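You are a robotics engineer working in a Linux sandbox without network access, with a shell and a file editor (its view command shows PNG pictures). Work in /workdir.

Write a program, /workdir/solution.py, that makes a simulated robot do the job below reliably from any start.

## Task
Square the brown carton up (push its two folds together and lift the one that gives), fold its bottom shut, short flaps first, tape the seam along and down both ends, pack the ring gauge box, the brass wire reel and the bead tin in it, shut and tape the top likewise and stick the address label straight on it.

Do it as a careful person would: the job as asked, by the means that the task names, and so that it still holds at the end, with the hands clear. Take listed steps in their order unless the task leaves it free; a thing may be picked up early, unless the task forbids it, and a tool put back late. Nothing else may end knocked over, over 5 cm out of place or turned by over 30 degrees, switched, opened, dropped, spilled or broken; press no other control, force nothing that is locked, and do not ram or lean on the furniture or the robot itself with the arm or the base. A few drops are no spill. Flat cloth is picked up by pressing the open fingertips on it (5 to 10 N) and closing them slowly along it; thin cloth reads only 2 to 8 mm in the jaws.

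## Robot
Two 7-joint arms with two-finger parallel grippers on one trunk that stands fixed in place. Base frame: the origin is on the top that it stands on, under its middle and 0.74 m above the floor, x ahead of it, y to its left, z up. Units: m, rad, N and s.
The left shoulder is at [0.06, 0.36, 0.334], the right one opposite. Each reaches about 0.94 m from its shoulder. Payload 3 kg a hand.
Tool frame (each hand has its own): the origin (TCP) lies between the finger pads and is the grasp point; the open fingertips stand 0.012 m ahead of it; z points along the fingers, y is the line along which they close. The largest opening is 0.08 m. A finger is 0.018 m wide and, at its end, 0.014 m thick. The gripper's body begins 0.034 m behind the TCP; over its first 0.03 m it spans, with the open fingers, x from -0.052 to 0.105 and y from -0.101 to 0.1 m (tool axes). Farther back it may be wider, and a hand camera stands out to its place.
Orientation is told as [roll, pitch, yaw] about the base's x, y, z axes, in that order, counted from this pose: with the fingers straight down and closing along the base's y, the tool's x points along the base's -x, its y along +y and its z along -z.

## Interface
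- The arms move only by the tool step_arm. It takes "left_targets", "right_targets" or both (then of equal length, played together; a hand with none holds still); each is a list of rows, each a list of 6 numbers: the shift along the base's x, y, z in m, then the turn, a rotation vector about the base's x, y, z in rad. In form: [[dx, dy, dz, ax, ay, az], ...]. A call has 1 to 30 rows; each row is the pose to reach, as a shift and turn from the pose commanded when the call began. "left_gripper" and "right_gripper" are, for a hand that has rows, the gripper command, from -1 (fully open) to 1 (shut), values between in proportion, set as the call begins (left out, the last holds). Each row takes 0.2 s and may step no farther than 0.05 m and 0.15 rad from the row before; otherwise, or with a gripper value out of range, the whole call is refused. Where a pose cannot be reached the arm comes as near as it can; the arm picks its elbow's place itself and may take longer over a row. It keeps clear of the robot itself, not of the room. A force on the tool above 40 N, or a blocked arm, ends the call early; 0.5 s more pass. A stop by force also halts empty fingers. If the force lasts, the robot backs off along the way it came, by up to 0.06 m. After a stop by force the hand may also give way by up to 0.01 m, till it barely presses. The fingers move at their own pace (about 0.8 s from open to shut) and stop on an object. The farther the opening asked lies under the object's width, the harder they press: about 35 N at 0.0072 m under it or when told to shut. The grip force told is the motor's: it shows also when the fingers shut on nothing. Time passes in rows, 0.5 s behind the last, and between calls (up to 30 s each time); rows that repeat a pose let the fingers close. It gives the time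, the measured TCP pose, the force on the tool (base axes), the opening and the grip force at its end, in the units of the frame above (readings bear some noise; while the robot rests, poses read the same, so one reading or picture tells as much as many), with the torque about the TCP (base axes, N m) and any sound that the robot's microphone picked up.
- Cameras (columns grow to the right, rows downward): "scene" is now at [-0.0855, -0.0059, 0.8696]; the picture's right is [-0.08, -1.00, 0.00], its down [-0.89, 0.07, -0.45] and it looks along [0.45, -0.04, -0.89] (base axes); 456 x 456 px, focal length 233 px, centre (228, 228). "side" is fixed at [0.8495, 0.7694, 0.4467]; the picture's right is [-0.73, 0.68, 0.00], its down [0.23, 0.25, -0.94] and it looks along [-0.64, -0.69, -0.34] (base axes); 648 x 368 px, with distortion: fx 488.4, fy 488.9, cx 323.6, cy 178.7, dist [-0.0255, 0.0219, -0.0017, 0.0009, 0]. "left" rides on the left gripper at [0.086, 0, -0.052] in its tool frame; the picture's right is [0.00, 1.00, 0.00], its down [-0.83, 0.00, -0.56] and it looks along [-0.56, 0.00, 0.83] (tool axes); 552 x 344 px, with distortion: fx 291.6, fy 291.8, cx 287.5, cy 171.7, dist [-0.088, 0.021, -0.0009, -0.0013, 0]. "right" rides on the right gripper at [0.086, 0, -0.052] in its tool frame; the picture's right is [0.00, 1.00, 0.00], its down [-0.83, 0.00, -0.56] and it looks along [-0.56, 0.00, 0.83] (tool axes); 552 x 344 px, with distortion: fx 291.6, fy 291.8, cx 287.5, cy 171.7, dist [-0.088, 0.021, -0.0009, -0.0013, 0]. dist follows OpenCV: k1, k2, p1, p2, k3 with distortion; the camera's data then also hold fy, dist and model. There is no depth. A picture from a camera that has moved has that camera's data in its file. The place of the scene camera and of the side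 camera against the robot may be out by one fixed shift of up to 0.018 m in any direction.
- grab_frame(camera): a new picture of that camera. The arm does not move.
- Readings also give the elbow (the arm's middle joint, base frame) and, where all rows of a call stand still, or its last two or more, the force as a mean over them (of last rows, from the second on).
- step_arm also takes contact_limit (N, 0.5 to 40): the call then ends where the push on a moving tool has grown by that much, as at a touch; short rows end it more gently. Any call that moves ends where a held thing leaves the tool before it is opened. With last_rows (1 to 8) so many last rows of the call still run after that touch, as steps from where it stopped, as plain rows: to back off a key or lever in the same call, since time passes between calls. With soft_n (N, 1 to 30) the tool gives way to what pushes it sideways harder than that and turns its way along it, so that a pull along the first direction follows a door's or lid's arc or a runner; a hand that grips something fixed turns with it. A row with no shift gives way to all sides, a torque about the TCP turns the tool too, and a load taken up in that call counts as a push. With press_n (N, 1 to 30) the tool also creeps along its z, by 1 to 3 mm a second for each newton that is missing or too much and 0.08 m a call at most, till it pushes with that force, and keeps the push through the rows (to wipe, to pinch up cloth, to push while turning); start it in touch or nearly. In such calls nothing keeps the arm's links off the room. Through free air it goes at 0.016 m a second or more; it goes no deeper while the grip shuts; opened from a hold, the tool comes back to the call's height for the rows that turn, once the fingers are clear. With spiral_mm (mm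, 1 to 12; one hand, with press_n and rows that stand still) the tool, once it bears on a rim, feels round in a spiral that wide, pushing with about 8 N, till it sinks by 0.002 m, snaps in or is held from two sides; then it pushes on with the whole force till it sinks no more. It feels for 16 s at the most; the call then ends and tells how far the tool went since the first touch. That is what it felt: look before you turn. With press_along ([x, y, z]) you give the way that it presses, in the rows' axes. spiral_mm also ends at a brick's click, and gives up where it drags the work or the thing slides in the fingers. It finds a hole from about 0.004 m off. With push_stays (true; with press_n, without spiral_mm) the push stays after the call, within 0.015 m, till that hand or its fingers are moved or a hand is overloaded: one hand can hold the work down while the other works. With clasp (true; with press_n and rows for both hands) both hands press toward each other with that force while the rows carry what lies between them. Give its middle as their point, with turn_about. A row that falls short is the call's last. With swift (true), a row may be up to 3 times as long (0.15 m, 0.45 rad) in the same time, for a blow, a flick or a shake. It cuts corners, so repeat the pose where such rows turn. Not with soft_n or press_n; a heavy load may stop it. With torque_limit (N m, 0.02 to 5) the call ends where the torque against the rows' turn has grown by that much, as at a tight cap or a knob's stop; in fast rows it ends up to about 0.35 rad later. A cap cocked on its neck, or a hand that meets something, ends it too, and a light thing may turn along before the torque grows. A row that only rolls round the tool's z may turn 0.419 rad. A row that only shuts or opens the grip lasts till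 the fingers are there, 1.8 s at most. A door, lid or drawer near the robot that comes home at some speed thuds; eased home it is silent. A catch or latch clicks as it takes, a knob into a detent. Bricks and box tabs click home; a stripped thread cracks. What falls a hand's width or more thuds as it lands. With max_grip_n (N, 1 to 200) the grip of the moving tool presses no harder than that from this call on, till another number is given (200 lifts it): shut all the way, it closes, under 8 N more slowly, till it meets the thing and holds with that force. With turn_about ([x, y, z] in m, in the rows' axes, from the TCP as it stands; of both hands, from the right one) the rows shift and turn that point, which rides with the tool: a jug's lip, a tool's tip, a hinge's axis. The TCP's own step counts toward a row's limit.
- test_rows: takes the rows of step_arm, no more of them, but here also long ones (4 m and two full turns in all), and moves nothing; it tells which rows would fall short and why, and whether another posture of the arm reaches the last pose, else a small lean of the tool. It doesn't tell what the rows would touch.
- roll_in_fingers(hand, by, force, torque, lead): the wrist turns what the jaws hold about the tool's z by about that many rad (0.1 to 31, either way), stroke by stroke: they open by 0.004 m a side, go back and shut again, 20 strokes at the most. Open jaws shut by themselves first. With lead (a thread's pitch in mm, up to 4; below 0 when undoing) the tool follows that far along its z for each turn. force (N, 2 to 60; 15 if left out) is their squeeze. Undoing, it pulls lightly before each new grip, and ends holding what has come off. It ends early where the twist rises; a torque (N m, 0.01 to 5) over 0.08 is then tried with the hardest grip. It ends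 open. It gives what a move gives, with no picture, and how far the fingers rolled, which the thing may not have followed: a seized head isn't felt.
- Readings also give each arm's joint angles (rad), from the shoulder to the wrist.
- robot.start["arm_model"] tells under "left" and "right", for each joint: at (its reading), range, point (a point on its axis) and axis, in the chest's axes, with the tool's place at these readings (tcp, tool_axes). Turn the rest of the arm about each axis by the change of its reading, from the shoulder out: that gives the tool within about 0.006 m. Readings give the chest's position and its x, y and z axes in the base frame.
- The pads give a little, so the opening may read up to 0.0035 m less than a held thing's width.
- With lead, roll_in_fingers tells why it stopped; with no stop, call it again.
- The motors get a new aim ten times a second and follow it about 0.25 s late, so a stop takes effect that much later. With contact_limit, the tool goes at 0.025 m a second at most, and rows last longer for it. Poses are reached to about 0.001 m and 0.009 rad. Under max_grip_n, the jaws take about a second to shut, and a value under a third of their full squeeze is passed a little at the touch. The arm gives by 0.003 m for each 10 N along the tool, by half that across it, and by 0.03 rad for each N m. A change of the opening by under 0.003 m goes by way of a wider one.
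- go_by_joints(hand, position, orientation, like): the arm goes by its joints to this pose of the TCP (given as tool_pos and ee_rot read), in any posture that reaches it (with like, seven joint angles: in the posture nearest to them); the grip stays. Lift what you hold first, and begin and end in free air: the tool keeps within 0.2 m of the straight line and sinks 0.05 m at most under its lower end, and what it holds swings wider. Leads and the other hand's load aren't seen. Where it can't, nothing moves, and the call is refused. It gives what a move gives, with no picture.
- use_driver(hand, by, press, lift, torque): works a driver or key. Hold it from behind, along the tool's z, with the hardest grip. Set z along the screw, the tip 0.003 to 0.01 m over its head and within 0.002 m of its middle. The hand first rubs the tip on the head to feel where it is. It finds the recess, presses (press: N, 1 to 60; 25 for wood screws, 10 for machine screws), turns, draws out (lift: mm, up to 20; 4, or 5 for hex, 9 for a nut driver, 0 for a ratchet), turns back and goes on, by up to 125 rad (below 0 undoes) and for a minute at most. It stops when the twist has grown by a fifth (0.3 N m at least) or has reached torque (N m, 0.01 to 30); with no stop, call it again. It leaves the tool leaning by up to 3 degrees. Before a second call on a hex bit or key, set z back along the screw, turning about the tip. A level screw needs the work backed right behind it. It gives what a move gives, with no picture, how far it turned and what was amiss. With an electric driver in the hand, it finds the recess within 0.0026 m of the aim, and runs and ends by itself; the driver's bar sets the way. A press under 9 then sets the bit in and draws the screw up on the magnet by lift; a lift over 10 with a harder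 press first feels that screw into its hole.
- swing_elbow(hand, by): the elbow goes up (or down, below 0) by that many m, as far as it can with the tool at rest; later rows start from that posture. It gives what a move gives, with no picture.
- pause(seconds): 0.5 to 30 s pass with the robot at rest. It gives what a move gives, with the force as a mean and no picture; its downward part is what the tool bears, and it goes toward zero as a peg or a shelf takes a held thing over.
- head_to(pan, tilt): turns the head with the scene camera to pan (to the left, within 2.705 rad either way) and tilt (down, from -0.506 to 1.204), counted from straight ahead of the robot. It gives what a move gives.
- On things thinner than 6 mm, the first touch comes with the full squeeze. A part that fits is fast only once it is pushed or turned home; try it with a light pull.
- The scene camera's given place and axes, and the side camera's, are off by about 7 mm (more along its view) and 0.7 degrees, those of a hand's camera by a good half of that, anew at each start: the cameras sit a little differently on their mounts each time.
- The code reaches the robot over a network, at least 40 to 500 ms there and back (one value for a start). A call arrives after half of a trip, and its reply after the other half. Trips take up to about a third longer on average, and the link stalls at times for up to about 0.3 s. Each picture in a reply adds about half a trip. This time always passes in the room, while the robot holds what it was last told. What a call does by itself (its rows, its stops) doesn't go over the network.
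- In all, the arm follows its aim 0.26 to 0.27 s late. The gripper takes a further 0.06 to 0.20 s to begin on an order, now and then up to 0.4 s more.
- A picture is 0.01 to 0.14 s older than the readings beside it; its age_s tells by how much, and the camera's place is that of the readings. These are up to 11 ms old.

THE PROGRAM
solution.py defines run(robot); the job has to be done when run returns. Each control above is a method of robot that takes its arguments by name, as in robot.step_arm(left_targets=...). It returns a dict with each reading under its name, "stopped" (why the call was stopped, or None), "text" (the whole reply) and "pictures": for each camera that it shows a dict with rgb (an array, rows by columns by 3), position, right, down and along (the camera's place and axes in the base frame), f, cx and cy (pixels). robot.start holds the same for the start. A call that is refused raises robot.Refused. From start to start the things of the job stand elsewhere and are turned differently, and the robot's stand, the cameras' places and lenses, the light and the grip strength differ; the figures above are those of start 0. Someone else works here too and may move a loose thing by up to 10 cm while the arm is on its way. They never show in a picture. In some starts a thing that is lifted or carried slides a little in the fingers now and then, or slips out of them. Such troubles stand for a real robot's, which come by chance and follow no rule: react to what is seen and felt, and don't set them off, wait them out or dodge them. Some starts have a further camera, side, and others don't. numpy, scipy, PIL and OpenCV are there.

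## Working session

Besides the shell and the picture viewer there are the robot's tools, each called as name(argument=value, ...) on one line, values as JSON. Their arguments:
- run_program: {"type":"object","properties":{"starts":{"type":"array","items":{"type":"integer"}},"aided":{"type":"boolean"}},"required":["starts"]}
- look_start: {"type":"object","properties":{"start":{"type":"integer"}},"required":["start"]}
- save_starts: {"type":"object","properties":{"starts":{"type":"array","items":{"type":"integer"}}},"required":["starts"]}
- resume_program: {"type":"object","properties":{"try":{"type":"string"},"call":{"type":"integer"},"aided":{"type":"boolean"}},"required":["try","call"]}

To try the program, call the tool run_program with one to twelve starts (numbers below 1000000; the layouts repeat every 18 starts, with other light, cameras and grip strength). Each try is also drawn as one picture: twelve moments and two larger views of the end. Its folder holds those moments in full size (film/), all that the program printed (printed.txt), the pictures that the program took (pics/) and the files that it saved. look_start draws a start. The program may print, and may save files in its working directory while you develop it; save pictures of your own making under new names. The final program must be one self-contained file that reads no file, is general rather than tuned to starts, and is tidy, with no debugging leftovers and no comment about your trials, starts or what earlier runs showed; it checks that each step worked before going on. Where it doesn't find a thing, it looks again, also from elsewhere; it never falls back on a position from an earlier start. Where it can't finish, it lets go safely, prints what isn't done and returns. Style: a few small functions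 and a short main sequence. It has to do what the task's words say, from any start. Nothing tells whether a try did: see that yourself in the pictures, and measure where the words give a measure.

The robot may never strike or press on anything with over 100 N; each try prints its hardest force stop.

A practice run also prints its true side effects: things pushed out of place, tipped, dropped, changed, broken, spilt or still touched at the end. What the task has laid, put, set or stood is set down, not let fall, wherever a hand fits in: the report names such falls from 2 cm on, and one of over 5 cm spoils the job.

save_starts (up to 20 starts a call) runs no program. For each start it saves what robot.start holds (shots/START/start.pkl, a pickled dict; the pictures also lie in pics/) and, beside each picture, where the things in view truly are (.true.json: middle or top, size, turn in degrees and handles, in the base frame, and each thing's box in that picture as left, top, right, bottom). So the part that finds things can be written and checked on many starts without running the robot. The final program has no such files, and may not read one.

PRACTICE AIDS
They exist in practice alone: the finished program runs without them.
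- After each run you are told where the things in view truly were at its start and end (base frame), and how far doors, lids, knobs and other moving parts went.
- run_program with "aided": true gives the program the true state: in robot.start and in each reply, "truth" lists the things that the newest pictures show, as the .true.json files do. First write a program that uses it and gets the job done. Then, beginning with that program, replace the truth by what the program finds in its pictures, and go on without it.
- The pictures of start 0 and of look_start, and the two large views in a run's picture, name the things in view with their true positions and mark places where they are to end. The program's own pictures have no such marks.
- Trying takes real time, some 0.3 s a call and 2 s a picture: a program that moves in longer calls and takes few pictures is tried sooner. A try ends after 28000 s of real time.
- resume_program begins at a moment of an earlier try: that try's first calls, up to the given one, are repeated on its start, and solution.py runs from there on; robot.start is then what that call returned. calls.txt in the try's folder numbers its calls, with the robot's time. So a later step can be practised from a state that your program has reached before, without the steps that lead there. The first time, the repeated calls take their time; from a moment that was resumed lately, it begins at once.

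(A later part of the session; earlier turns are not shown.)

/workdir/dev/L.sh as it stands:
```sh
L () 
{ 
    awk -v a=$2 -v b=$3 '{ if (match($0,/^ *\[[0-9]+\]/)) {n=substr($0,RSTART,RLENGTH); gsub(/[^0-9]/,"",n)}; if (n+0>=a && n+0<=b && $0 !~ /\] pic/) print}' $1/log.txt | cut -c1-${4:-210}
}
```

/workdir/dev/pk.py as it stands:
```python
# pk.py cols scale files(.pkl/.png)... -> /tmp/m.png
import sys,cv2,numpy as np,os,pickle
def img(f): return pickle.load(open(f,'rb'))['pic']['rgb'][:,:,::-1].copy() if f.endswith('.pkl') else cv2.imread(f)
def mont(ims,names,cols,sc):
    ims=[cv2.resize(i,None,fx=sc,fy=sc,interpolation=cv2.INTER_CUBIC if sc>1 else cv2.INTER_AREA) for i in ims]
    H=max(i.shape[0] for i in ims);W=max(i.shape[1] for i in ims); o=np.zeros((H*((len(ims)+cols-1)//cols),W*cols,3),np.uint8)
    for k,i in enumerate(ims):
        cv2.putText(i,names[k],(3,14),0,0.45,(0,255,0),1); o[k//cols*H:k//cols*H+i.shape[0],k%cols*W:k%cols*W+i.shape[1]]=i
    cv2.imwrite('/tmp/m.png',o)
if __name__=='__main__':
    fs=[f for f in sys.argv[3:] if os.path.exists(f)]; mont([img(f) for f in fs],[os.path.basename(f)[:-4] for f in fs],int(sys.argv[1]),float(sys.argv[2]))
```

run_program(starts=[3,4,8,15], aided=true)

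```text
start 3: the program ran to its end; ended at 421 s after 190 calls; force stops 0; side effects: kit tray was pushed out of place; kit gun was pushed out of place; picture: runs/062_start3/film.png
truly, at the start (base frame, m): ring gauge box middle [0.057, 0.128, 0.019], turned 179.0 degrees; brown carton inside top [0.051, -0.185, 0.079], turned -90.0 degrees; brass wire reel middle [0.101, 0.212, 0.017], turned 179.0 degrees; bead tin middle [0.015, 0.214, 0.018], turned 179.0 degrees; address label middle [0.27, 0.08, 0.075], turned -90.0 degrees; carton leaflet middle [0.516, -0.26, 0.133], turned -90.0 degrees; label feeder middle [0.296, 0.08, 0.038], turned -90.0 degrees; brown carton back top flap middle [0.185, -0.335, 0.011], turned to 0.0 degrees (shut 90.0, open 0.0)
truly, at the end (base frame, m): brown carton middle [0.444, -0.111, 0.127], turned -64.0 degrees; ring gauge box middle [0.121, 0.109, 0.019], turned 179.0 degrees; brown carton inside top [0.513, -0.077, 0.171], turned -64.0 degrees; brass wire reel middle [0.167, 0.194, 0.017], turned 178.0 degrees; bead tin middle [0.081, 0.198, 0.018], turned 178.0 degrees; address label middle [0.273, 0.075, 0.075], turned -89.0 degrees; brown carton right bottom flap middle [0.563, -0.178, 0.211], turned to -0.0 degrees (shut 90.0, open 0.0); red tape gun middle [0.216, -0.639, 0.029], turned 46.0 degrees; carton leaflet middle [0.628, -0.765, 0.133], turned -93.0 degrees; brown carton right wall middle [0.563, -0.178, 0.127], turned to 85.8 degrees (shut 90.0, open 0.0); brown carton front bottom flap middle [0.445, -0.111, 0.215], turned to 0.2 degrees (shut 90.0, open 0.0)
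truly, parts that move: brown carton back top flap turns from 90 (shut) to 0 (open) degrees: 0 at the start, 0 to 0 on the way, 0 at the end; brown carton front top flap turns from 90 (shut) to 0 (open) degrees: 0 at the start, 0 to 0.5 on the way, 0.5 at the end; brown carton left top flap turns from 90 (shut) to 0 (open) degrees: 0 at the start, 0 to 0.4 on the way, 0.3 at the end; brown carton left wall turns from 90 (shut) to 0 (open) degrees: 2 at the start, 2 to 135 on the way, 85.8 at the end; brown carton right top flap turns from 90 (shut) to 0 (open) degrees: -0 at the start, -0 to -0 on the way, -0 at the end; brown carton right wall turns from 90 (shut) to 0 (open) degrees: 2 at the start, 2 to 92.4 on the way, 85.8 at the end; brown carton back wall turns from 90 (shut) to 0 (open) degrees: 178 at the start, 45 to 178 on the way, 94.2 at the end; brown carton back bottom flap turns from 90 (shut) to 0 (open) degrees: 0 at the start, -1.4 to 0.7 on the way, 0.7 at the end
survey@0 make@5 square@65 stand@120 shut@138 !! [143] shut_and_tape: a move was stopped in row 12 (right hand): the arm was blocked (hand on something outside); the commanded pose is now the measured one
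!! [154] shut_and_tape: a move was stopped in row 12 (right hand): the arm was blocked (hand on something outside); the commanded pose is now the measured one
!! [166] shut_and_tape: a move was stopped in row 12 (right hand): the arm was blocked; the commanded pose is now the measured one
!! [167] letting go: a move was stopped in row 2 (right hand): the arm was blocked (hand on something outside); the commanded pose is now the measured one
!! [170] letting go: a move was stopped in row 2 (right hand): the arm was blocked (hand on something outside); the commanded pose is now the measured one
!! [181] shut_and_tape: a move was stopped in row 12 (right hand): the arm was blocked (hand on something outside); the commanded pose is now the measured one
FAILED at call 188: Trouble('gave up') require:37 <- run:86
   [190] final frontb=0 rightb=-0 rightW=86 box[0.121,0.109,0.019]/179/0 tin[0.081,0.198,0.018]/178/0 reel[0.167,0.194,0.017]/178/0 label[0.273,0.075,0.075]/-89/0 tin/178 ([0.444, -0.111, 0.127], -64.0, 90) ([0.513, -0.077, 0.171], -64.0)

start 4: the program ran to its end; ended at 1075 s after 457 calls; force stops 26, the hardest at 95 N; side effects: none; picture: runs/062_start4/film.png
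truly, at the start (base frame, m): brown carton middle [0.083, -0.171, 0.002], turned -103.0 degrees; ring gauge box middle [0.086, 0.197, 0.019], turned 1.0 degrees; brown carton inside top [0.04, -0.161, 0.079], turned -103.0 degrees; brass wire reel middle [0.046, 0.11, 0.017], turned 1.0 degrees; bead tin middle [0.132, 0.113, 0.018], turned 1.0 degrees; address label middle [0.25, 0.057, 0.075], turned -105.0 degrees; carton leaflet middle [0.513, -0.234, 0.133], turned -82.0 degrees; label feeder middle [0.275, 0.05, 0.038], turned -105.0 degrees; red tape gun middle [0.145, -0.546, 0.029], turned -3.0 degrees; brown carton back top flap middle [0.137, -0.337, 0.011], turned to 0.0 degrees (shut 90.0, open 0.0); brown carton front top flap middle [0.17, -0.19, 0.002], turned to 0.0 degrees (shut 90.0, open 0.0)
truly, at the end (base frame, m): brown carton middle [0.449, -0.123, 0.127], turned -63.0 degrees; ring gauge box middle [0.143, 0.208, 0.019], turned -15.0 degrees; brown carton inside top [0.518, -0.088, 0.171], turned -63.0 degrees; brass wire reel middle [0.08, 0.137, 0.017], turned -15.0 degrees; bead tin middle [0.163, 0.114, 0.018], turned -15.0 degrees; address label middle [0.25, 0.057, 0.075], turned -105.0 degrees; red tape gun middle [0.672, -0.453, 0.029], turned 110.0 degrees; folded purple t-shirt middle [0.24, 0.672, 0.031], turned -89.0 degrees; brown carton right wall middle [0.567, -0.187, 0.127], turned to 87.4 degrees (shut 90.0, open 0.0); carton leaflet middle [0.637, -0.782, 0.133], turned -95.0 degrees; brown carton right bottom flap middle [0.551, -0.152, 0.173], turned to 89.9 degrees (shut 90.0, open 0.0); folded purple t-shirt middle [0.249, 0.677, 0.01], turned -91.0 degrees; brown carton front bottom flap middle [0.483, -0.106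, 0.177], turned to 90.2 degrees (shut 90.0, open 0.0)
truly, parts that move: brown carton back top flap turns from 90 (shut) to 0 (open) degrees: 0 at the start, -0.3 to 1.5 on the way, 0.9 at the end; brown carton front top flap turns from 90 (shut) to 0 (open) degrees: 0 at the start, -1 to 2.6 on the way, 0.5 at the end; brown carton left top flap turns from 90 (shut) to 0 (open) degrees: 0 at the start, 0 to 0.4 on the way, 0.2 at the end; brown carton left wall turns from 90 (shut) to 0 (open) degrees: 2 at the start, 2 to 135 on the way, 87.4 at the end; brown carton right top flap turns from 90 (shut) to 0 (open) degrees: -0 at the start, -0 to -0 on the way, -0 at the end; brown carton back wall turns from 90 (shut) to 0 (open) degrees: 178 at the start, 45 to 178 on the way, 92.6 at the end; brown carton right bottom flap turns from 90 (shut) to 0 (open) degrees: -0 at the start, -0 to 113.1 on the way, 89.9 at the end; brown carton back bottom flap turns from 90 (shut) to 0 (open) degrees: 0 at the start, -0.9 to 90.3 on the way, 90.1 at the end
 from after the stop); the commanded pose is now the
!! [314] fetch_gun: a move was stopped in row 15 (right hand): the force on the tool passed its limit at 77 N (the readings are from after the stop); the commanded pose is now the
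!! [321] fetch_gun: a move was stopped in row 15 (right hand): the force on the tool passed its limit at 40 N (the readings are from after the stop); the commanded pose is now the
!! [329] fetch_gun: a move was stopped in row 14 (right hand): the force on the tool passed its limit at 40 N (the readings are from after the stop); the commanded pose is now the
!! [332] shut_and_tape: the tape gun is not in the hand
!! [365] fetch_gun: a move was stopped in row 14 (right hand): the force on the tool passed its limit at 40 N (the readings are from after the stop); the commanded pose is now the
!! [372] fetch_gun: a move was stopped in row 15 (right hand): the force on the tool passed its limit at 53 N (the readings are from after the stop); the commanded pose is now the
!! [379] fetch_gun: a move was stopped in row 15 (right hand): the force on the tool passed its limit at 95 N (the readings are from after the stop); the commanded pose is now the
!! [387] fetch_gun: a move was stopped in row 15 (right hand): the force on the tool passed its limit at 59 N (the readings are from after the stop); the commanded pose is now the
!! [390] shut_and_tape: the tape gun is not in the hand
!! [423] fetch_gun: a move was stopped in row 14 (right hand): the force on the tool passed its limit at 54 N (the readings are from after the stop); the commanded pose is now the
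!! [430] fetch_gun: a move was stopped in row 14 (right hand): the force on the tool passed its limit at 40 N (the readings are from after the stop); the commanded pose is now the
!! [437] fetch_gun: a move was stopped in row 15 (right hand): the force on the tool passed its limit at 44 N (the readings are from after the stop); the commanded pose is now the
!! [445] fetch_gun: a move was stopped in row 15 (right hand): the force on the tool passed its limit at 80 N (the readings are from after the stop); the commanded pose is now the
!! [448] shut_and_tape: the tape gun is not in the hand
FAILED at call 455: Trouble('gave up') require:37 <- run:86
   [457] final frontb=90 rightb=90 rightW=87 box[0.143,0.208,0.019]/-15/0 tin[0.163,0.114,0.018]/-15/0 reel[0.08,0.137,0.017]/-15/0 label[0.25,0.057,0.075]/-105/0 tin/-15 ([0.449, -0.123, 0.127], -63.0, 90) ([0.518, -0.088, 0.171], -63.0)

start 8: the program ran to its end; ended at 1028 s after 424 calls; force stops 0; side effects: none; picture: runs/062_start8/film.png
truly, at the start (base frame, m): ring gauge box middle [0.19, -0.198, 0.019], turned 77.0 degrees; brown carton inside top [0.269, 0.077, 0.079], turned 88.0 degrees; brass wire reel middle [0.264, -0.258, 0.017], turned 77.0 degrees; bead tin middle [0.283, -0.174, 0.018], turned 77.0 degrees; address label middle [0.08, -0.13, 0.075], turned 90.0 degrees; brown carton back bottom flap middle [0.319, 0.225, 0.011], turned to 0.0 degrees (shut 90.0, open 0.0); brown carton front bottom flap middle [0.313, 0.075, 0.002], turned to 0.0 degrees (shut 90.0, open 0.0); brown carton left bottom flap middle [0.308, 0.045, 0.008], turned to 0.0 degrees (shut 90.0, open 0.0)
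truly, at the end (base frame, m): brown carton middle [0.217, 0.159, 0.053], turned 80.0 degrees; address label middle [0.324, 0.124, 0.105], turned -11.0 degrees; red tape gun middle [0.213, 0.542, 0.029], turned -171.0 degrees; brown carton right top flap middle [0.306, 0.216, 0.099], turned to 89.9 degrees (shut 90.0, open 0.0); brown carton right wall middle [0.312, 0.254, 0.052], turned to 87.6 degrees (shut 90.0, open 0.0)
truly, parts that move: brown carton back bottom flap turns from 90 (shut) to 0 (open) degrees: 0 at the start, -1.8 to 90.3 on the way, 90 at the end; brown carton front bottom flap turns from 90 (shut) to 0 (open) degrees: 0 at the start, 0 to 90.3 on the way, 89.9 at the end; brown carton left bottom flap turns from 90 (shut) to 0 (open) degrees: 0 at the start, 0 to 114.3 on the way, 89.7 at the end; brown carton back wall turns from 90 (shut) to 0 (open) degrees: 178 at the start, 45 to 178 on the way, 92.4 at the end; brown carton back top flap turns from 90 (shut) to 0 (open) degrees: 0 at the start, -130.4 to 90.3 on the way, 90.2 at the end; brown carton left wall turns from 90 (shut) to 0 (open) degrees: 2 at the start, 2 to 135 on the way, 87.6 at the end; brown carton front top flap turns from 90 (shut) to 0 (open) degrees: 0 at the start, -1.8 to 90.3 on the way, 90.2 at the end; brown carton left top flap turns from 90 (shut) to 0 (open) degrees: 0 at the start, 0 to 111.4 on the way, 89.9 at the end
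survey@0 make@5 square@5 stand@52 shut@71 lay@148 stand2@171 splay@190 pack@213 shut2@294 stick@373 put@406 == end at call 422
   [424] final rightt=90 rightW=88 box[0.308,0.141,0.019]/168/0 tin[0.286,0.145,0.048]/-173/0 reel[0.339,0.135,0.047]/-158/0 label[0.324,0.124,0.105]/-11/0 tin/-173 ([0.217, 0.159, 0.053], 80.0, 90) ([0.292, 0.145, 0.008], 80.0)

start 15: the program ran to its end; ended at 988 s after 423 calls; force stops 0; side effects: none; picture: runs/062_start15/film.png
truly, at the start (base frame, m): brown carton middle [0.21, 0.103, 0.002], turned 90.0 degrees; ring gauge box middle [0.209, -0.179, 0.019], turned 77.0 degrees; brown carton inside top [0.255, 0.103, 0.079], turned 90.0 degrees; brass wire reel middle [0.283, -0.239, 0.017], turned 77.0 degrees; bead tin middle [0.302, -0.155, 0.018], turned 77.0 degrees; address label middle [0.08, -0.13, 0.075], turned 90.0 degrees; brown carton back bottom flap middle [0.299, 0.253, 0.011], turned to 0.0 degrees (shut 90.0, open 0.0); brown carton front bottom flap middle [0.299, 0.103, 0.002], turned to 0.0 degrees (shut 90.0, open 0.0); brown carton left bottom flap middle [0.295, 0.073, 0.008], turned to 0.0 degrees (shut 90.0, open 0.0); brown carton back wall middle [0.21, 0.253, 0.011], turned to 178.0 degrees (shut 90.0, open 0.0); brown carton left wall middle [0.21, 0.073, 0.008], turned to 2.0 degrees (shut 90.0, open 0.0)
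truly, at the end (base frame, m): brown carton middle [0.216, 0.158, 0.053], turned 81.0 degrees; address label middle [0.324, 0.13, 0.105], turned -8.0 degrees; red tape gun middle [0.214, 0.541, 0.029], turned -170.0 degrees; brown carton right top flap middle [0.305, 0.216, 0.099], turned to 89.9 degrees (shut 90.0, open 0.0); brown carton right wall middle [0.31, 0.254, 0.053], turned to 87.5 degrees (shut 90.0, open 0.0); brown carton back top flap middle [0.331, 0.146, 0.103], turned to 90.2 degrees (shut 90.0, open 0.0)
truly, parts that move: brown carton back bottom flap turns from 90 (shut) to 0 (open) degrees: 0 at the start, -0.9 to 90.3 on the way, 89.9 at the end; brown carton front bottom flap turns from 90 (shut) to 0 (open) degrees: 0 at the start, 0 to 90.3 on the way, 89.9 at the end; brown carton left bottom flap turns from 90 (shut) to 0 (open) degrees: 0 at the start, 0 to 113.6 on the way, 89.7 at the end; brown carton back wall turns from 90 (shut) to 0 (open) degrees: 178 at the start, 45 to 178 on the way, 92.5 at the end; brown carton left wall turns from 90 (shut) to 0 (open) degrees: 2 at the start, 2 to 135 on the way, 87.5 at the end; brown carton back top flap turns from 90 (shut) to 0 (open) degrees: 0 at the start, -128.2 to 90.3 on the way, 90.2 at the end; brown carton front top flap turns from 90 (shut) to 0 (open) degrees: 0 at the start, -1.4 to 90.3 on the way, 90.2 at the end; brown carton left top flap turns from 90 (shut) to 0 (open) degrees: 0 at the start, 0 to 111.9 on the way, 89.9 at the end
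survey@0 make@5 square@5 stand@52 shut@71 lay@148 stand2@171 splay@190 pack@213 shut2@293 stick@372 put@405 == end at call 421
   [423] final backt=90 rightt=90 rightW=88 box[0.311,0.141,0.019]/169/0 tin[0.285,0.145,0.048]/-171/0 reel[0.339,0.134,0.047]/-157/0 label[0.324,0.13,0.105]/-8/0 tin/-171 ([0.216, 0.158, 0.053], 81.0, 90) ([0.292, 0.146, 0.008], 81.0)
```

```bash
cd /workdir/runs; . ../dev/L.sh; L 062_start3 138 146 260; echo; grep -n '^!!\|^==' 062_start4/log.txt | cut -c1-200 | head -24
```

```text
   [138] look_at_carton backb=1 backW=94 frontb=0 frontt=0 leftb=0 leftt=0 leftW=86 rightb=-0 rightt=-0 rightW=86 box[0.121,0.109,0.019]/179/0 tin[0.081,0.198,0.018]/178/0 reel[0.167,0.194,0.017]/178/0 label[0.273,0.075,0.075]/-89/0 tin/178 ([0.444, -0.111, 0.
== shut
-- look_at_carton
[139] st1 L p=[0.4884 0.0502 0.3578] F=[0.3 -0.1 -0.6] T=[0.0 0.0 -0.0] o=0.08 q=[0.2 -0.0 0.2 2.1 0.6 1.3 0.1]  
[139] st1 R p=[0.4418 -0.2319 0.34] F=[0.2 0.6 -0.3] T=[0.0 -0.0 -0.0] o=0.0798 q=[0.0 -0.4 0.1 2.5 0.7 1.3 -0.3]  
   fit recognise  [0.517, -0.0851, 0.0] yaw -153.2 shear -2.5 score 0.54
   [142] look_at_carton backb=1 backW=94 frontb=0 frontt=0 leftb=0 leftt=0 leftW=86 rightb=-0 rightt=-0 rightW=86 box[0.121,0.109,0.019]/179/0 tin[0.081,0.198,0.018]/178/0 reel[0.167,0.194,0.017]/178/0 label[0.273,0.075,0.075]/-89/0 tin/178 ([0.444, -0.111, 0.
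-- fold_short_flaps
[143] st12 L p=[0.4309 0.0336 0.2092] F=[0.3 0.0 0.2] T=[-0.0 -0.0 0.0] o=0.0 q=[0.3 -0.0 0.3 2.5 1.3 0.7 -0.1] stopped in row 12 (right hand): the arm was blocked (hand on something outside) the right wrist leant on something up to 33 N
[143] st12 R p=[0.5464 -0.2271 0.2107] F=[-0.6 0.3 0.8] T=[0.0 0.0 -0.0] o=0.0002 q=[0.0 0.4 0.1 1.9 0.4 1.5 -0.6] stopped in row 12 (right hand): the arm was blocked (hand on something outside) the right wrist leant on something up to 33 N
!! [143] shut_and_tape: a move was stopped in row 12 (right hand): the arm was blocked (hand on something outside); the commanded pose is now the measured one
-- let_go
[144] st5 R p=[0.5485 -0.2284 0.2136] F=[-0.4 0.4 0.6] T=[-0.0 -0.0 0.0] o=0.016 q=[0.0 0.4 0.1 1.9 0.4 1.5 -0.6]  
[145] st8 R p=[0.5595 -0.2338 0.2269] F=[-0.2 -0.2 -0.1] T=[0.0 -0.0 -0.0] o=0.016 q=[0.0 0.4 0.1 1.8 0.4 1.6 -0.6] stopped in row 3 (right hand): the arm was blocked (hand on something outside) the right wrist leant on something up to 27 N
[146] st5 L p=[0.4301 0.0354 0.2112] F=[0.3 -0.3 1.1] T=[0.0 0.0 -0.0] o=0.0164 q=[0.3 -0.0 0.3 2.5 1.3 0.7 -0.1]  the right wrist leant on something up to 8 N

1:== survey
18:== make
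158:== square
254:== stand
284:== shut
380:!! [233] return_gun: the right hand fell short
385:!! [235] letting go: the right hand fell short
390:!! [237] letting go: the right hand fell short
395:!! [239] letting go: the right hand fell short
398:!! [240] return_gun: the right hand fell short
403:!! [242] letting go: the right hand fell short
408:!! [244] letting go: the right hand fell short
413:!! [246] letting go: the right hand fell short
416:!! [247] return_gun: the right hand fell short
421:!! [249] letting go: a move was stopped in row 3 (right hand): the held thing left the tool; the commanded pose is now the measured one
448:!! [265] return_gun: a move was stopped in row 15 (right hand): the force on the tool passed its limit at 42 N (the readings are from after the stop); the commanded pose is now th
453:!! [268] the tape gun is not back in its place
468:!! [275] shut_and_tape: the tape does not cover the seam and both ends
515:!! [307] fetch_gun: a move was stopped in row 14 (right hand): the force on the tool passed its limit at 76 N (the readings are from after the stop); the commanded pose is now the
527:!! [314] fetch_gun: a move was stopped in row 15 (right hand): the force on the tool passed its limit at 77 N (the readings are from after the stop); the commanded pose is now the
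539:!! [321] fetch_gun: a move was stopped in row 15 (right hand): the force on the tool passed its limit at 40 N (the readings are from after the stop); the commanded pose is now the
552:!! [329] fetch_gun: a move was stopped in row 14 (right hand): the force on the tool passed its limit at 40 N (the readings are from after the stop); the commanded pose is now the
557:!! [332] shut_and_tape: the tape gun is not in the hand
607:!! [365] fetch_gun: a move was stopped in row 14 (right hand): the force on the tool passed its limit at 40 N (the readings are from after the stop); the commanded pose is now the
```

View /workdir/runs/062_start4/film.png

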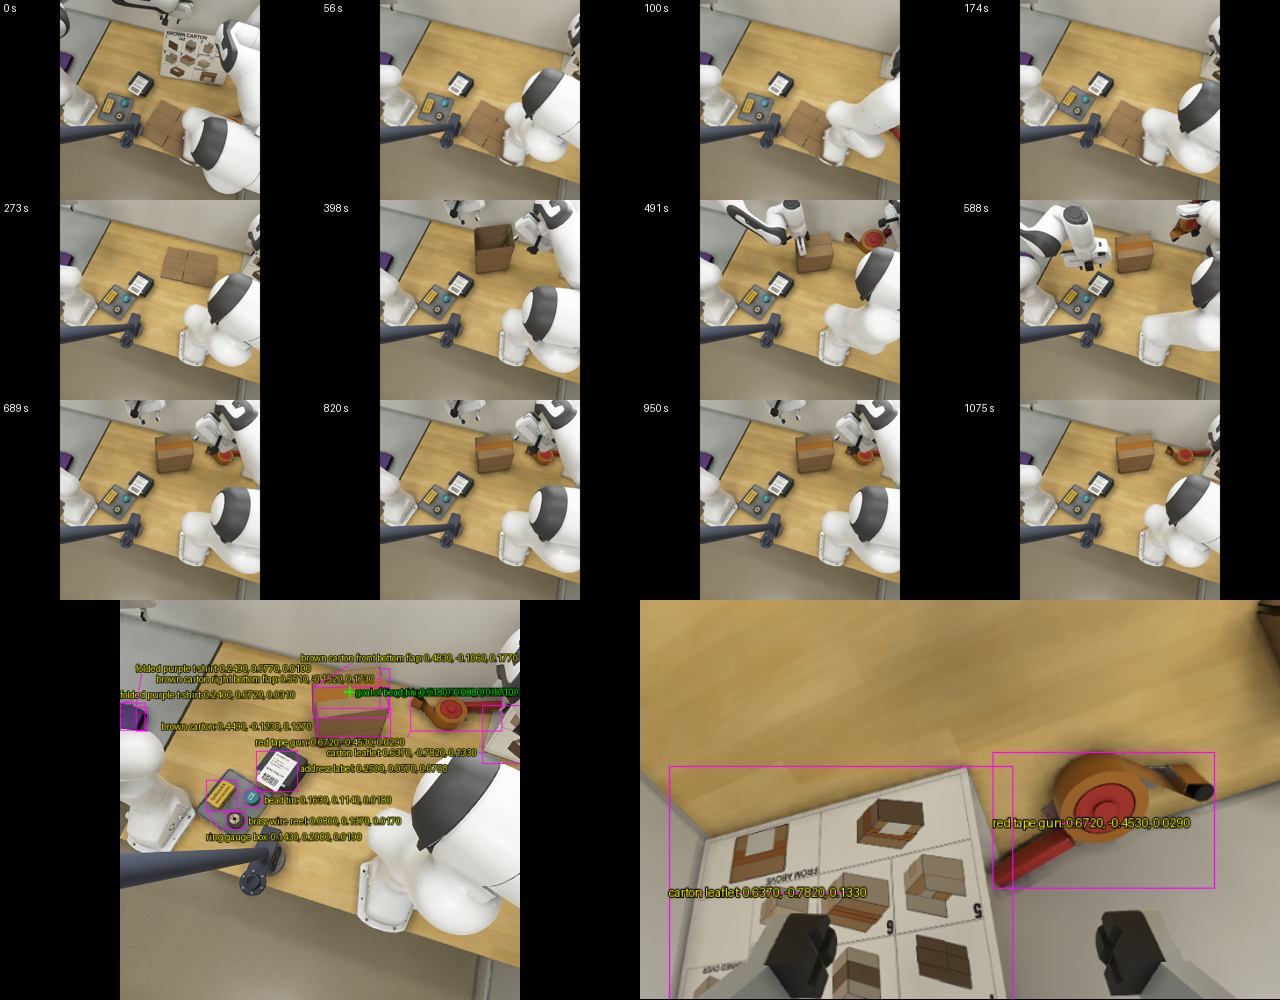

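```bash
cd /workdir/runs; . ../dev/L.sh; L 062_start4 196 276 200 | grep -v 'stage\|fit '
```

```text
   [196] fold_long_flaps backb=90 backt=-0 backW=93 frontb=90 frontt=3 leftb=90 leftt=0 leftW=87 rightb=90 rightW=87 box[0.143,0.208,0.019]/-15/0 tin[0.163,0.114,0.018]/-15/0 reel[0.08,0.137,0.017]/-1
-- take_gun
[197] st21 R p=[0.449 -0.5177 0.3297] F=[-0.3 0.2 0.0] T=[-0.0 -0.0 0.0] o=0.0803 q=[0.9 -1.0 -1.1 2.4 -0.8 1.4 0.7]  
[198] go0 R p=[0.45 -0.5172 0.3299] F=[0.6 0.1 0.4] T=[0.0 0.0 0.0] o=0.0803 q=[-0.4 -0.4 0.0 2.5 0.0 1.1 -0.0]  
[199] st10 R p=[0.302 -0.6924 0.3032] F=[-0.4 -0.2 0.4] T=[0.0 0.0 0.0] o=0.0803 q=[-0.6 0.0 -0.2 2.1 -0.4 1.7 -0.7]  
[201] st30 R p=[0.1837 -0.6989 0.0824] F=[-0.3 0.6 0.3] T=[0.0 -0.0 0.0] o=0.0803 q=[-0.9 0.2 -0.4 2.6 0.7 0.7 0.4]  
[203] st4 R p=[0.2001 -0.681 0.0287] F=[-0.1 0.0 -0.2] T=[-0.0 -0.0 -0.0] o=0.0803 q=[-0.9 0.3 -0.3 2.6 0.9 0.6 0.3]  
[204] st5 R p=[0.2 -0.6809 0.0289] F=[-0.2 0.5 -0.1] T=[-0.0 -0.0 0.1] o=0.0217 q=[-0.9 0.3 -0.3 2.6 0.9 0.6 0.3]  
[205] st17 R p=[0.5492 -0.4212 0.3594] F=[0.8 0.2 -4.8] T=[-0.2 -0.2 -0.0] o=0.022 q=[-0.3 -0.2 0.1 2.2 0.3 1.2 0.7]  
   [206] take_gun backb=90 backt=-0 backW=93 frontb=90 frontt=2 leftb=90 leftt=0 leftW=87 rightb=90 box[0.143,0.208,0.019]/-15/0 tin[0.163,0.114,0.018]/-15/0 reel[0.08,0.137,0.017]/-15/0 label[0.25,0.
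[207] go0 R p=[0.5492 -0.4211 0.3602] F=[-0.5 -0.1 -3.7] T=[-0.2 -0.2 -0.0] o=0.022 q=[-2.1 0.4 2.0 2.2 -0.1 1.2 1.0]  
[208] st18 R p=[0.5993 -0.3785 0.3793] F=[-0.2 0.6 -3.7] T=[0.0 -0.0 0.0] o=0.022 q=[-1.9 0.6 1.7 2.6 -0.8 -0.3 0.1]  
[209] go0 R p=[0.5995 -0.3805 0.38] F=[-0.4 0.0 -4.1] T=[0.0 0.0 -0.0] o=0.022 q=[-1.8 0.8 1.6 2.3 -2.2 -0.1 1.4]  
-- tape_seam
[210] st9 R p=[0.6511 -0.356 0.2181] F=[-0.5 0.6 -5.3] T=[-0.2 -0.1 -0.0] o=0.022 q=[-1.3 1.2 1.1 2.0 -2.1 -0.4 1.5]  
[211] st22 R p=[0.6403 -0.3374 0.2183] F=[-0.2 -0.3 -4.3] T=[-0.2 -0.1 -0.0] o=0.022 q=[-1.4 1.3 1.1 2.1 -2.1 -0.3 1.4] stopped in row 14 (right hand): changed by as much as was asked 
[212] st24 R p=[0.6364 -0.3302 0.2735] F=[2.6 -6.6 -3.8] T=[-1.0 -0.4 -0.0] o=0.0224 q=[-1.4 1.1 1.2 2.1 -2.0 -0.3 1.5]  heard: rip rip
[213] st20 R p=[0.6232 -0.3003 0.3215] F=[1.5 0.3 -3.4] T=[-0.0 0.0 -0.0] o=0.022 q=[-1.5 1.1 1.4 2.2 -2.1 -0.1 1.4]  
[214] st6 R p=[0.6235 -0.3019 0.3179] F=[0.2 -1.4 2.5] T=[0.7 0.3 0.0] o=0.0219 q=[-1.5 1.1 1.4 2.2 -2.0 -0.1 1.4]  heard: rip
[215] st30 R p=[0.5786 -0.2108 0.3459] F=[1.2 -0.4 7.9] T=[0.9 0.3 -0.0] o=0.0234 q=[-1.5 1.2 1.6 2.4 -2.3 0.3 1.5]  heard: rip rip rip
[216] st5 R p=[0.5732 -0.1977 0.3523] F=[0.2 -0.7 5.3] T=[0.6 0.2 -0.0] o=0.0234 q=[-1.5 1.2 1.7 2.5 -2.3 0.4 1.5]  heard: rip
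-- hold_back_flap
[217] st16 L p=[0.4933 0.0135 0.2374] F=[-0.4 0.2 -1.0] T=[0.0 0.0 0.0] o=0.0801 q=[-0.7 0.9 1.5 2.1 -1.0 1.2 -1.4]  
[218] go0 L p=[0.4935 0.0128 0.2393] F=[-0.1 0.4 -0.4] T=[-0.0 0.0 0.0] o=0.0801 q=[-0.7 0.9 1.5 2.1 -1.0 1.3 -1.4]  
[219] st6 L p=[0.5639 -0.0288 0.1981] F=[-0.1 0.2 -0.1] T=[0.0 -0.0 -0.0] o=0.0801 q=[-0.4 1.3 1.4 1.5 -0.7 1.5 -1.7]  
[220] st8 L p=[0.5651 -0.0285 0.1936] F=[-3.4 5.7 19.7] T=[0.1 0.0 -0.0] o=0.0797 q=[-0.4 1.3 1.4 1.5 -0.7 1.4 -1.7]  
[221] st30 R p=[0.5205 -0.0887 0.3765] F=[-0.1 -0.7 5.9] T=[0.1 0.1 0.0] o=0.0221 q=[-1.4 0.9 2.0 2.5 -2.2 0.7 1.5]  heard: rip rip
[222] st16 R p=[0.4919 -0.03 0.3738] F=[1.0 -0.4 3.3] T=[-0.2 -0.1 -0.0] o=0.022 q=[-1.2 0.7 2.0 2.5 -2.1 0.9 1.5]  heard: rip
[223] st30 R p=[0.4356 0.0873 0.3385] F=[-0.2 -0.2 -2.3] T=[-0.1 -0.0 0.0] o=0.022 q=[-0.7 0.1 1.8 2.3 -1.8 1.0 1.4]  heard: rip rip
[224] st15 R p=[0.4104 0.1402 0.3026] F=[0.6 1.0 0.9] T=[-0.4 -0.1 -0.0] o=0.022 q=[-0.8 -0.4 1.9 2.2 -1.5 0.8 1.3]  heard: rip rip
[225] st17 R p=[0.3947 0.1723 0.2602] F=[-0.5 0.5 -3.3] T=[0.3 0.2 -0.0] o=0.022 q=[-0.9 -0.6 2.1 2.1 -1.4 0.8 1.2]  
[226] st28 R p=[0.3958 0.167 0.1987] F=[-3.6 8.3 -3.0] T=[0.9 0.4 -0.1] o=0.022 q=[-1.0 -0.8 2.2 2.1 -1.4 0.8 1.3]  heard: rip rip
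[227] st30 R p=[0.4322 0.0961 0.2835] F=[-1.2 3.8 -1.8] T=[0.4 0.3 -0.0] o=0.022 q=[-0.8 -0.3 1.8 2.3 -1.8 0.6 1.8]  
[228] st6 R p=[0.4375 0.0821 0.2933] F=[-1.4 4.3 -0.3] T=[0.4 0.1 0.0] o=0.022 q=[-0.7 -0.2 1.6 2.3 -1.9 0.6 2.0]  
[229] st3 R p=[0.4296 0.1009 0.2936] F=[0.1 1.4 -3.5] T=[0.2 0.1 -0.0] o=0.022 q=[-0.8 -0.2 1.7 2.3 -1.8 0.5 1.9]  
[230] st16 R p=[0.5854 -0.3139 0.4496] F=[-0.3 0.3 -4.1] T=[0.0 0.0 -0.0] o=0.0216 q=[0.3 -0.2 -0.6 2.3 -1.6 -0.6 1.1]  heard: snap
[231] st14 L p=[0.231 0.0554 0.3244] F=[-0.7 -1.5 0.4] T=[-0.0 0.0 0.0] o=0.0801 q=[-1.0 1.0 2.2 2.6 -0.8 1.4 -1.0]  
   [232] tape_seam backb=90 frontb=90 leftb=90 leftt=0 leftW=88 rightb=90 rightW=88 box[0.143,0.208,0.019]/-15/0 tin[0.163,0.114,0.018]/-15/0 reel[0.08,0.137,0.017]/-15/0 label[0.25,0.057,0.075]/-105/
-- return_gun
[233] st21 R p=[0.5865 -0.3869 0.3718] F=[-0.3 0.3 -3.8] T=[-0.0 -0.1 -0.0] o=0.0216 q=[1.4 -0.2 -1.7 2.1 -2.2 -0.6 2.1]  right OOR: row 8 (row 8: joint 6 7 at its end (1 is at the shoulder); short by
!! [233] return_gun: the right hand fell short
-- let_go
[234] st7 R p=[0.5773 -0.3914 0.378] F=[0.3 0.1 -4.8] T=[-0.0 -0.1 -0.0] o=0.0216 q=[1.2 -0.2 -1.6 2.2 -2.2 -0.6 2.1]  right OOR: row 2 (row 2: joint 6 7 at its end (1 is at the shoulder); short by 0.
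-- return_gun
[235] st23 R p=[0.588 -0.3889 0.3726] F=[-0.2 0.0 -4.5] T=[-0.0 -0.1 0.0] o=0.0216 q=[1.4 -0.2 -1.8 2.1 -2.1 -0.6 2.1]  right OOR: row 10 (row 10: joint 6 7 at its end (1 is at the shoulder); short by
!! [235] letting go: the right hand fell short
-- let_go
[236] st6 R p=[0.5789 -0.3937 0.3778] F=[0.1 0.2 -3.8] T=[-0.0 -0.1 0.0] o=0.0216 q=[1.3 -0.2 -1.6 2.2 -2.2 -0.6 2.1]  right OOR: row 2 (row 2: joint 6 7 at its end (1 is at the shoulder); short by 0.
-- return_gun
[237] st23 R p=[0.5872 -0.3892 0.3729] F=[-0.7 0.8 -4.5] T=[-0.0 -0.1 0.0] o=0.0216 q=[1.4 -0.2 -1.8 2.1 -2.2 -0.6 2.1]  right OOR: row 10 (row 10: joint 6 7 at its end (1 is at the shoulder); short b
!! [237] letting go: the right hand fell short
-- let_go
[238] st7 R p=[0.5783 -0.3936 0.3782] F=[0.6 0.4 -4.1] T=[-0.0 -0.1 0.0] o=0.0216 q=[1.3 -0.2 -1.6 2.1 -2.2 -0.6 2.1]  right OOR: row 2 (row 2: joint 6 7 at its end (1 is at the shoulder); short by 0.
-- return_gun
[239] st23 R p=[0.5875 -0.3896 0.3723] F=[-0.4 0.5 -4.0] T=[-0.0 -0.1 0.0] o=0.0216 q=[1.4 -0.2 -1.8 2.1 -2.2 -0.6 2.1]  right OOR: row 10 (row 10: joint 6 7 at its end (1 is at the shoulder); short b
!! [239] letting go: the right hand fell short
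-- return_gun
[240] st23 R p=[0.587 -0.3895 0.3722] F=[0.8 -0.4 -4.2] T=[-0.0 -0.1 0.0] o=0.0216 q=[1.4 -0.2 -1.8 2.1 -2.2 -0.6 2.1]  right OOR: row 10 (row 10: joint 6 7 at its end (1 is at the shoulder); short by
!! [240] return_gun: the right hand fell short
-- let_go
[241] st7 R p=[0.5796 -0.3929 0.3784] F=[-1.0 0.8 -4.1] T=[-0.0 -0.1 0.0] o=0.0216 q=[1.3 -0.2 -1.6 2.2 -2.2 -0.6 2.1]  right OOR: row 2 (row 2: joint 6 7 at its end (1 is at the shoulder); short by 0
-- return_gun
[242] st23 R p=[0.5869 -0.3901 0.3709] F=[0.4 -0.4 -4.4] T=[-0.0 -0.1 -0.0] o=0.0216 q=[1.4 -0.2 -1.8 2.1 -2.2 -0.6 2.1]  right OOR: row 10 (row 10: joint 6 7 at its end (1 is at the shoulder); short 
!! [242] letting go: the right hand fell short
-- let_go
[243] st6 R p=[0.5768 -0.3935 0.3778] F=[0.4 0.8 -3.6] T=[0.0 -0.1 0.0] o=0.0216 q=[1.2 -0.2 -1.6 2.2 -2.2 -0.6 2.1]  right OOR: row 2 (row 2: joint 6 7 at its end (1 is at the shoulder); short by 0.0
-- return_gun
[244] st23 R p=[0.5893 -0.3897 0.374] F=[-0.2 0.5 -4.4] T=[-0.0 -0.1 0.0] o=0.0216 q=[1.4 -0.2 -1.8 2.1 -2.2 -0.6 2.1]  right OOR: row 10 (row 10: joint 6 7 at its end (1 is at the shoulder); short by
!! [244] letting go: the right hand fell short
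-- let_go
[245] st7 R p=[0.5796 -0.3941 0.3797] F=[-0.5 0.2 -4.1] T=[-0.0 -0.0 0.0] o=0.0216 q=[1.3 -0.2 -1.6 2.1 -2.2 -0.6 2.1]  right OOR: row 2 (row 2: joint 6 7 at its end (1 is at the shoulder); short by 0
-- return_gun
[246] st23 R p=[0.5875 -0.3901 0.3731] F=[-0.9 0.4 -4.1] T=[-0.0 -0.1 0.0] o=0.0216 q=[1.4 -0.2 -1.8 2.1 -2.1 -0.6 2.1]  right OOR: row 10 (row 10: joint 6 7 at its end (1 is at the shoulder); short b
!! [246] letting go: the right hand fell short
-- return_gun
[247] st23 R p=[0.5895 -0.3877 0.3735] F=[-0.6 -0.6 -3.4] T=[-0.0 -0.0 -0.0] o=0.0216 q=[1.5 -0.2 -1.8 2.1 -2.2 -0.6 2.1]  right OOR: row 10 (row 10: joint 6 7 at its end (1 is at the shoulder); short
!! [247] return_gun: the right hand fell short
-- let_go
[248] st7 R p=[0.5799 -0.3927 0.3796] F=[-0.5 0.0 -0.3] T=[-0.0 0.0 -0.0] o=0.0285 q=[1.3 -0.2 -1.6 2.1 -2.2 -0.6 2.1]  right OOR: row 2 (row 2: joint 6 7 at its end (1 is at the shoulder); short by 0
-- return_gun
[249] st23 R p=[0.5854 -0.3891 0.3785] F=[-0.3 0.8 0.2] T=[-0.0 -0.0 -0.0] o=0.0 q=[1.3 -0.3 -1.6 2.2 -2.2 -0.5 1.9] stopped in row 3 (right hand): the held thing left the tool 
!! [249] letting go: a move was stopped in row 3 (right hand): the held thing left the tool; the commanded pose is now the measured one
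-- let_go
[250] st5 R p=[0.5838 -0.39 0.3799] F=[-0.5 0.7 0.4] T=[0.0 0.0 0.0] o=0.0161 q=[1.2 -0.3 -1.6 2.2 -2.2 -0.5 1.9]  
[251] st7 R p=[0.5457 -0.408 0.4218] F=[-0.4 1.1 -0.2] T=[-0.0 0.0 0.0] o=0.0161 q=[0.8 -0.3 -1.2 2.2 -2.3 -0.6 2.1]  right OOR: row 6 (row 6: joint 6 7 at its end (1 is at the shoulder); short by 0.0
[252] st11 R p=[0.5448 -0.4085 0.4194] F=[0.1 0.3 0.1] T=[-0.0 0.0 0.0] o=0.0801 q=[0.8 -0.3 -1.2 2.2 -2.3 -0.6 2.1]  right OOR: row 1 (row 1: joint 6 7 at its end (1 is at the shoulder); short by 0.0
[253] go0 R p=[0.45 -0.517 0.3296] F=[-0.3 1.1 0.8] T=[-0.0 -0.0 0.0] o=0.0801 q=[-0.4 -0.4 0.0 2.5 0.0 1.0 -0.0]  
-- return_gun
-- take_gun
[254] st1 R p=[0.4501 -0.517 0.3295] F=[-0.4 0.0 -0.2] T=[0.0 -0.0 0.0] o=0.0801 q=[-0.4 -0.4 0.0 2.5 0.0 1.0 -0.0]  
[255] st10 R p=[0.3026 -0.6903 0.3027] F=[1.2 0.2 0.2] T=[0.0 0.0 0.0] o=0.0801 q=[-0.6 0.0 -0.2 2.1 -0.4 1.7 -0.7]  
[257] st11 R p=[0.4664 -0.2974 0.3609] F=[-1.4 -0.9 -0.2] T=[-0.0 0.0 -0.0] o=0.0801 q=[-0.1 -0.1 0.3 2.1 0.1 1.7 0.1]  
[259] st9 R p=[0.2884 -0.6088 0.3254] F=[0.7 -0.6 -1.6] T=[0.0 0.1 0.0] o=0.0801 q=[-0.4 -0.1 -0.1 2.3 -0.4 1.8 -0.6]  
[261] st5 R p=[0.4693 -0.6629 0.3554] F=[-0.2 0.1 -0.4] T=[-0.0 -0.0 0.0] o=0.0801 q=[-0.4 0.1 -0.2 1.8 -0.1 1.6 -0.6]  
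[263] st6 R p=[0.6059 -0.5117 0.31] F=[-0.9 0.8 0.5] T=[0.0 0.0 -0.0] o=0.0801 q=[-0.3 0.2 0.0 1.8 0.1 1.4 -0.3]  
[265] st15 R p=[0.6373 -0.4817 0.1371] F=[-0.7 0.4 -0.2] T=[0.0 0.0 -0.0] o=0.0801 q=[-0.3 0.5 -0.0 1.8 0.4 1.1 0.7] stopped in row 15 (right hand): passed its limit at 42 N 
!! [265] return_gun: a move was stopped in row 15 (right hand): the force on the tool passed its limit at 42 N (the readings are from after the stop); the commanded pose is now th
-- let_go
[266] st5 R p=[0.6379 -0.4829 0.1395] F=[0.7 -0.5 -0.7] T=[0.0 -0.0 -0.0] o=0.0801 q=[-0.3 0.5 -0.0 1.8 0.4 1.1 0.7]  
[267] st12 R p=[0.6383 -0.5049 0.2311] F=[-0.5 0.8 0.5] T=[-0.0 0.0 0.0] o=0.0801 q=[-0.3 0.4 -0.1 1.8 0.4 1.3 0.7] stopped in row 10 (right hand): passed its limit at 40 N 
[268] st10 R p=[0.4496 -0.5163 0.3278] F=[-0.8 0.1 0.1] T=[0.0 0.0 -0.0] o=0.0801 q=[-0.3 -0.4 -0.1 2.5 -0.0 1.0 0.0]  
!! [268] the tape gun is not back in its place
[269] st21 L p=[0.4423 0.4464 0.3288] F=[-0.9 -0.3 0.5] T=[0.0 -0.0 0.0] o=0.0801 q=[-2.1 1.0 2.1 2.5 -0.8 1.4 0.5]  
[269] st21 R p=[0.4501 -0.5171 0.3315] F=[0.0 -0.3 0.4] T=[-0.0 -0.0 0.0] o=0.0801 q=[-0.3 -0.4 -0.1 2.5 -0.0 1.1 0.0]  
[270] st3 L p=[0.451 0.5178 0.3297] F=[0.5 -0.2 -0.6] T=[0.1 0.0 0.1] o=0.0801 q=[-2.2 0.9 2.1 2.4 -0.8 1.4 0.7]  
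[270] st3 R p=[0.4502 -0.517 0.3315] F=[0.6 -0.1 0.0] T=[0.0 0.0 -0.0] o=0.0801 q=[-0.3 -0.4 -0.1 2.5 -0.0 1.1 0.0]  
[271] go0 L p=[0.4495 0.5166 0.3297] F=[-0.4 -0.1 1.1] T=[-0.0 0.0 -0.0] o=0.0801 q=[-0.4 -0.4 0.0 2.5 0.0 1.0 -0.0]  
-- look_at_carton
[272] st11 L p=[0.4894 0.081 0.3406] F=[0.2 -0.3 -0.4] T=[0.0 0.0 0.0] o=0.0801 q=[0.1 -0.0 0.3 2.2 0.8 1.3 -0.1]  
[272] st11 R p=[0.4438 -0.2614 0.3203] F=[-0.3 -0.6 -0.1] T=[-0.0 0.0 0.0] o=0.0801 q=[0.1 -0.3 -0.1 2.5 0.7 1.3 -0.4]  
   [275] look_at_carton backb=90 backW=92 frontb=90 frontt=1 leftb=90 leftt=0 leftW=88 rightb=90 rightt=-0 rightW=88 box[0.143,0.208,0.019]/-15/0 tin[0.163,0.114,0.018]/-15/0 reel[0.08,0.137,0.017]/-1
!! [275] shut_and_tape: the tape does not cover the seam and both ends
-- let_go
[276] st5 R p=[0.4445 -0.2631 0.3211] F=[-0.3 -0.7 -0.7] T=[0.0 -0.0 -0.0] o=0.0801 q=[0.1 -0.3 -0.1 2.5 0.7 1.3 -0.4]  
```

```bash
cd /workdir; python dev/pk.py 2 1.2 runs/062_start4/p273_shut_left.pkl runs/062_start4/p274_shut_right.pkl; grep -A8 '^\[272\] st11 R' runs/062_start4/log.txt | cut -c1-160
```

```text
[272] st11 R p=[0.4438 -0.2614 0.3203] F=[-0.3 -0.6 -0.1] T=[-0.0 0.0 0.0] o=0.0801 q=[0.1 -0.3 -0.1 2.5 0.7 1.3 -0.4]  
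[273] pic left
[274] pic right
   fit recognise  [0.4678, -0.0725, 0.0] yaw -153.6 shear -8.0 score 0.33
   fit recognise  [0.5165, -0.0898, 0.0] yaw -153.1 shear -1.8 score 0.62
[275] pic scene
   [275] look_at_carton backb=90 backW=92 frontb=90 frontt=1 leftb=90 leftt=0 leftW=88 rightb=90 rightt=-0 rightW=88 box[0.143,0.208,0.019]/-15/0 tin[0.163,0.11
!! [275] shut_and_tape: the tape does not cover the seam and both ends
-- let_go
```

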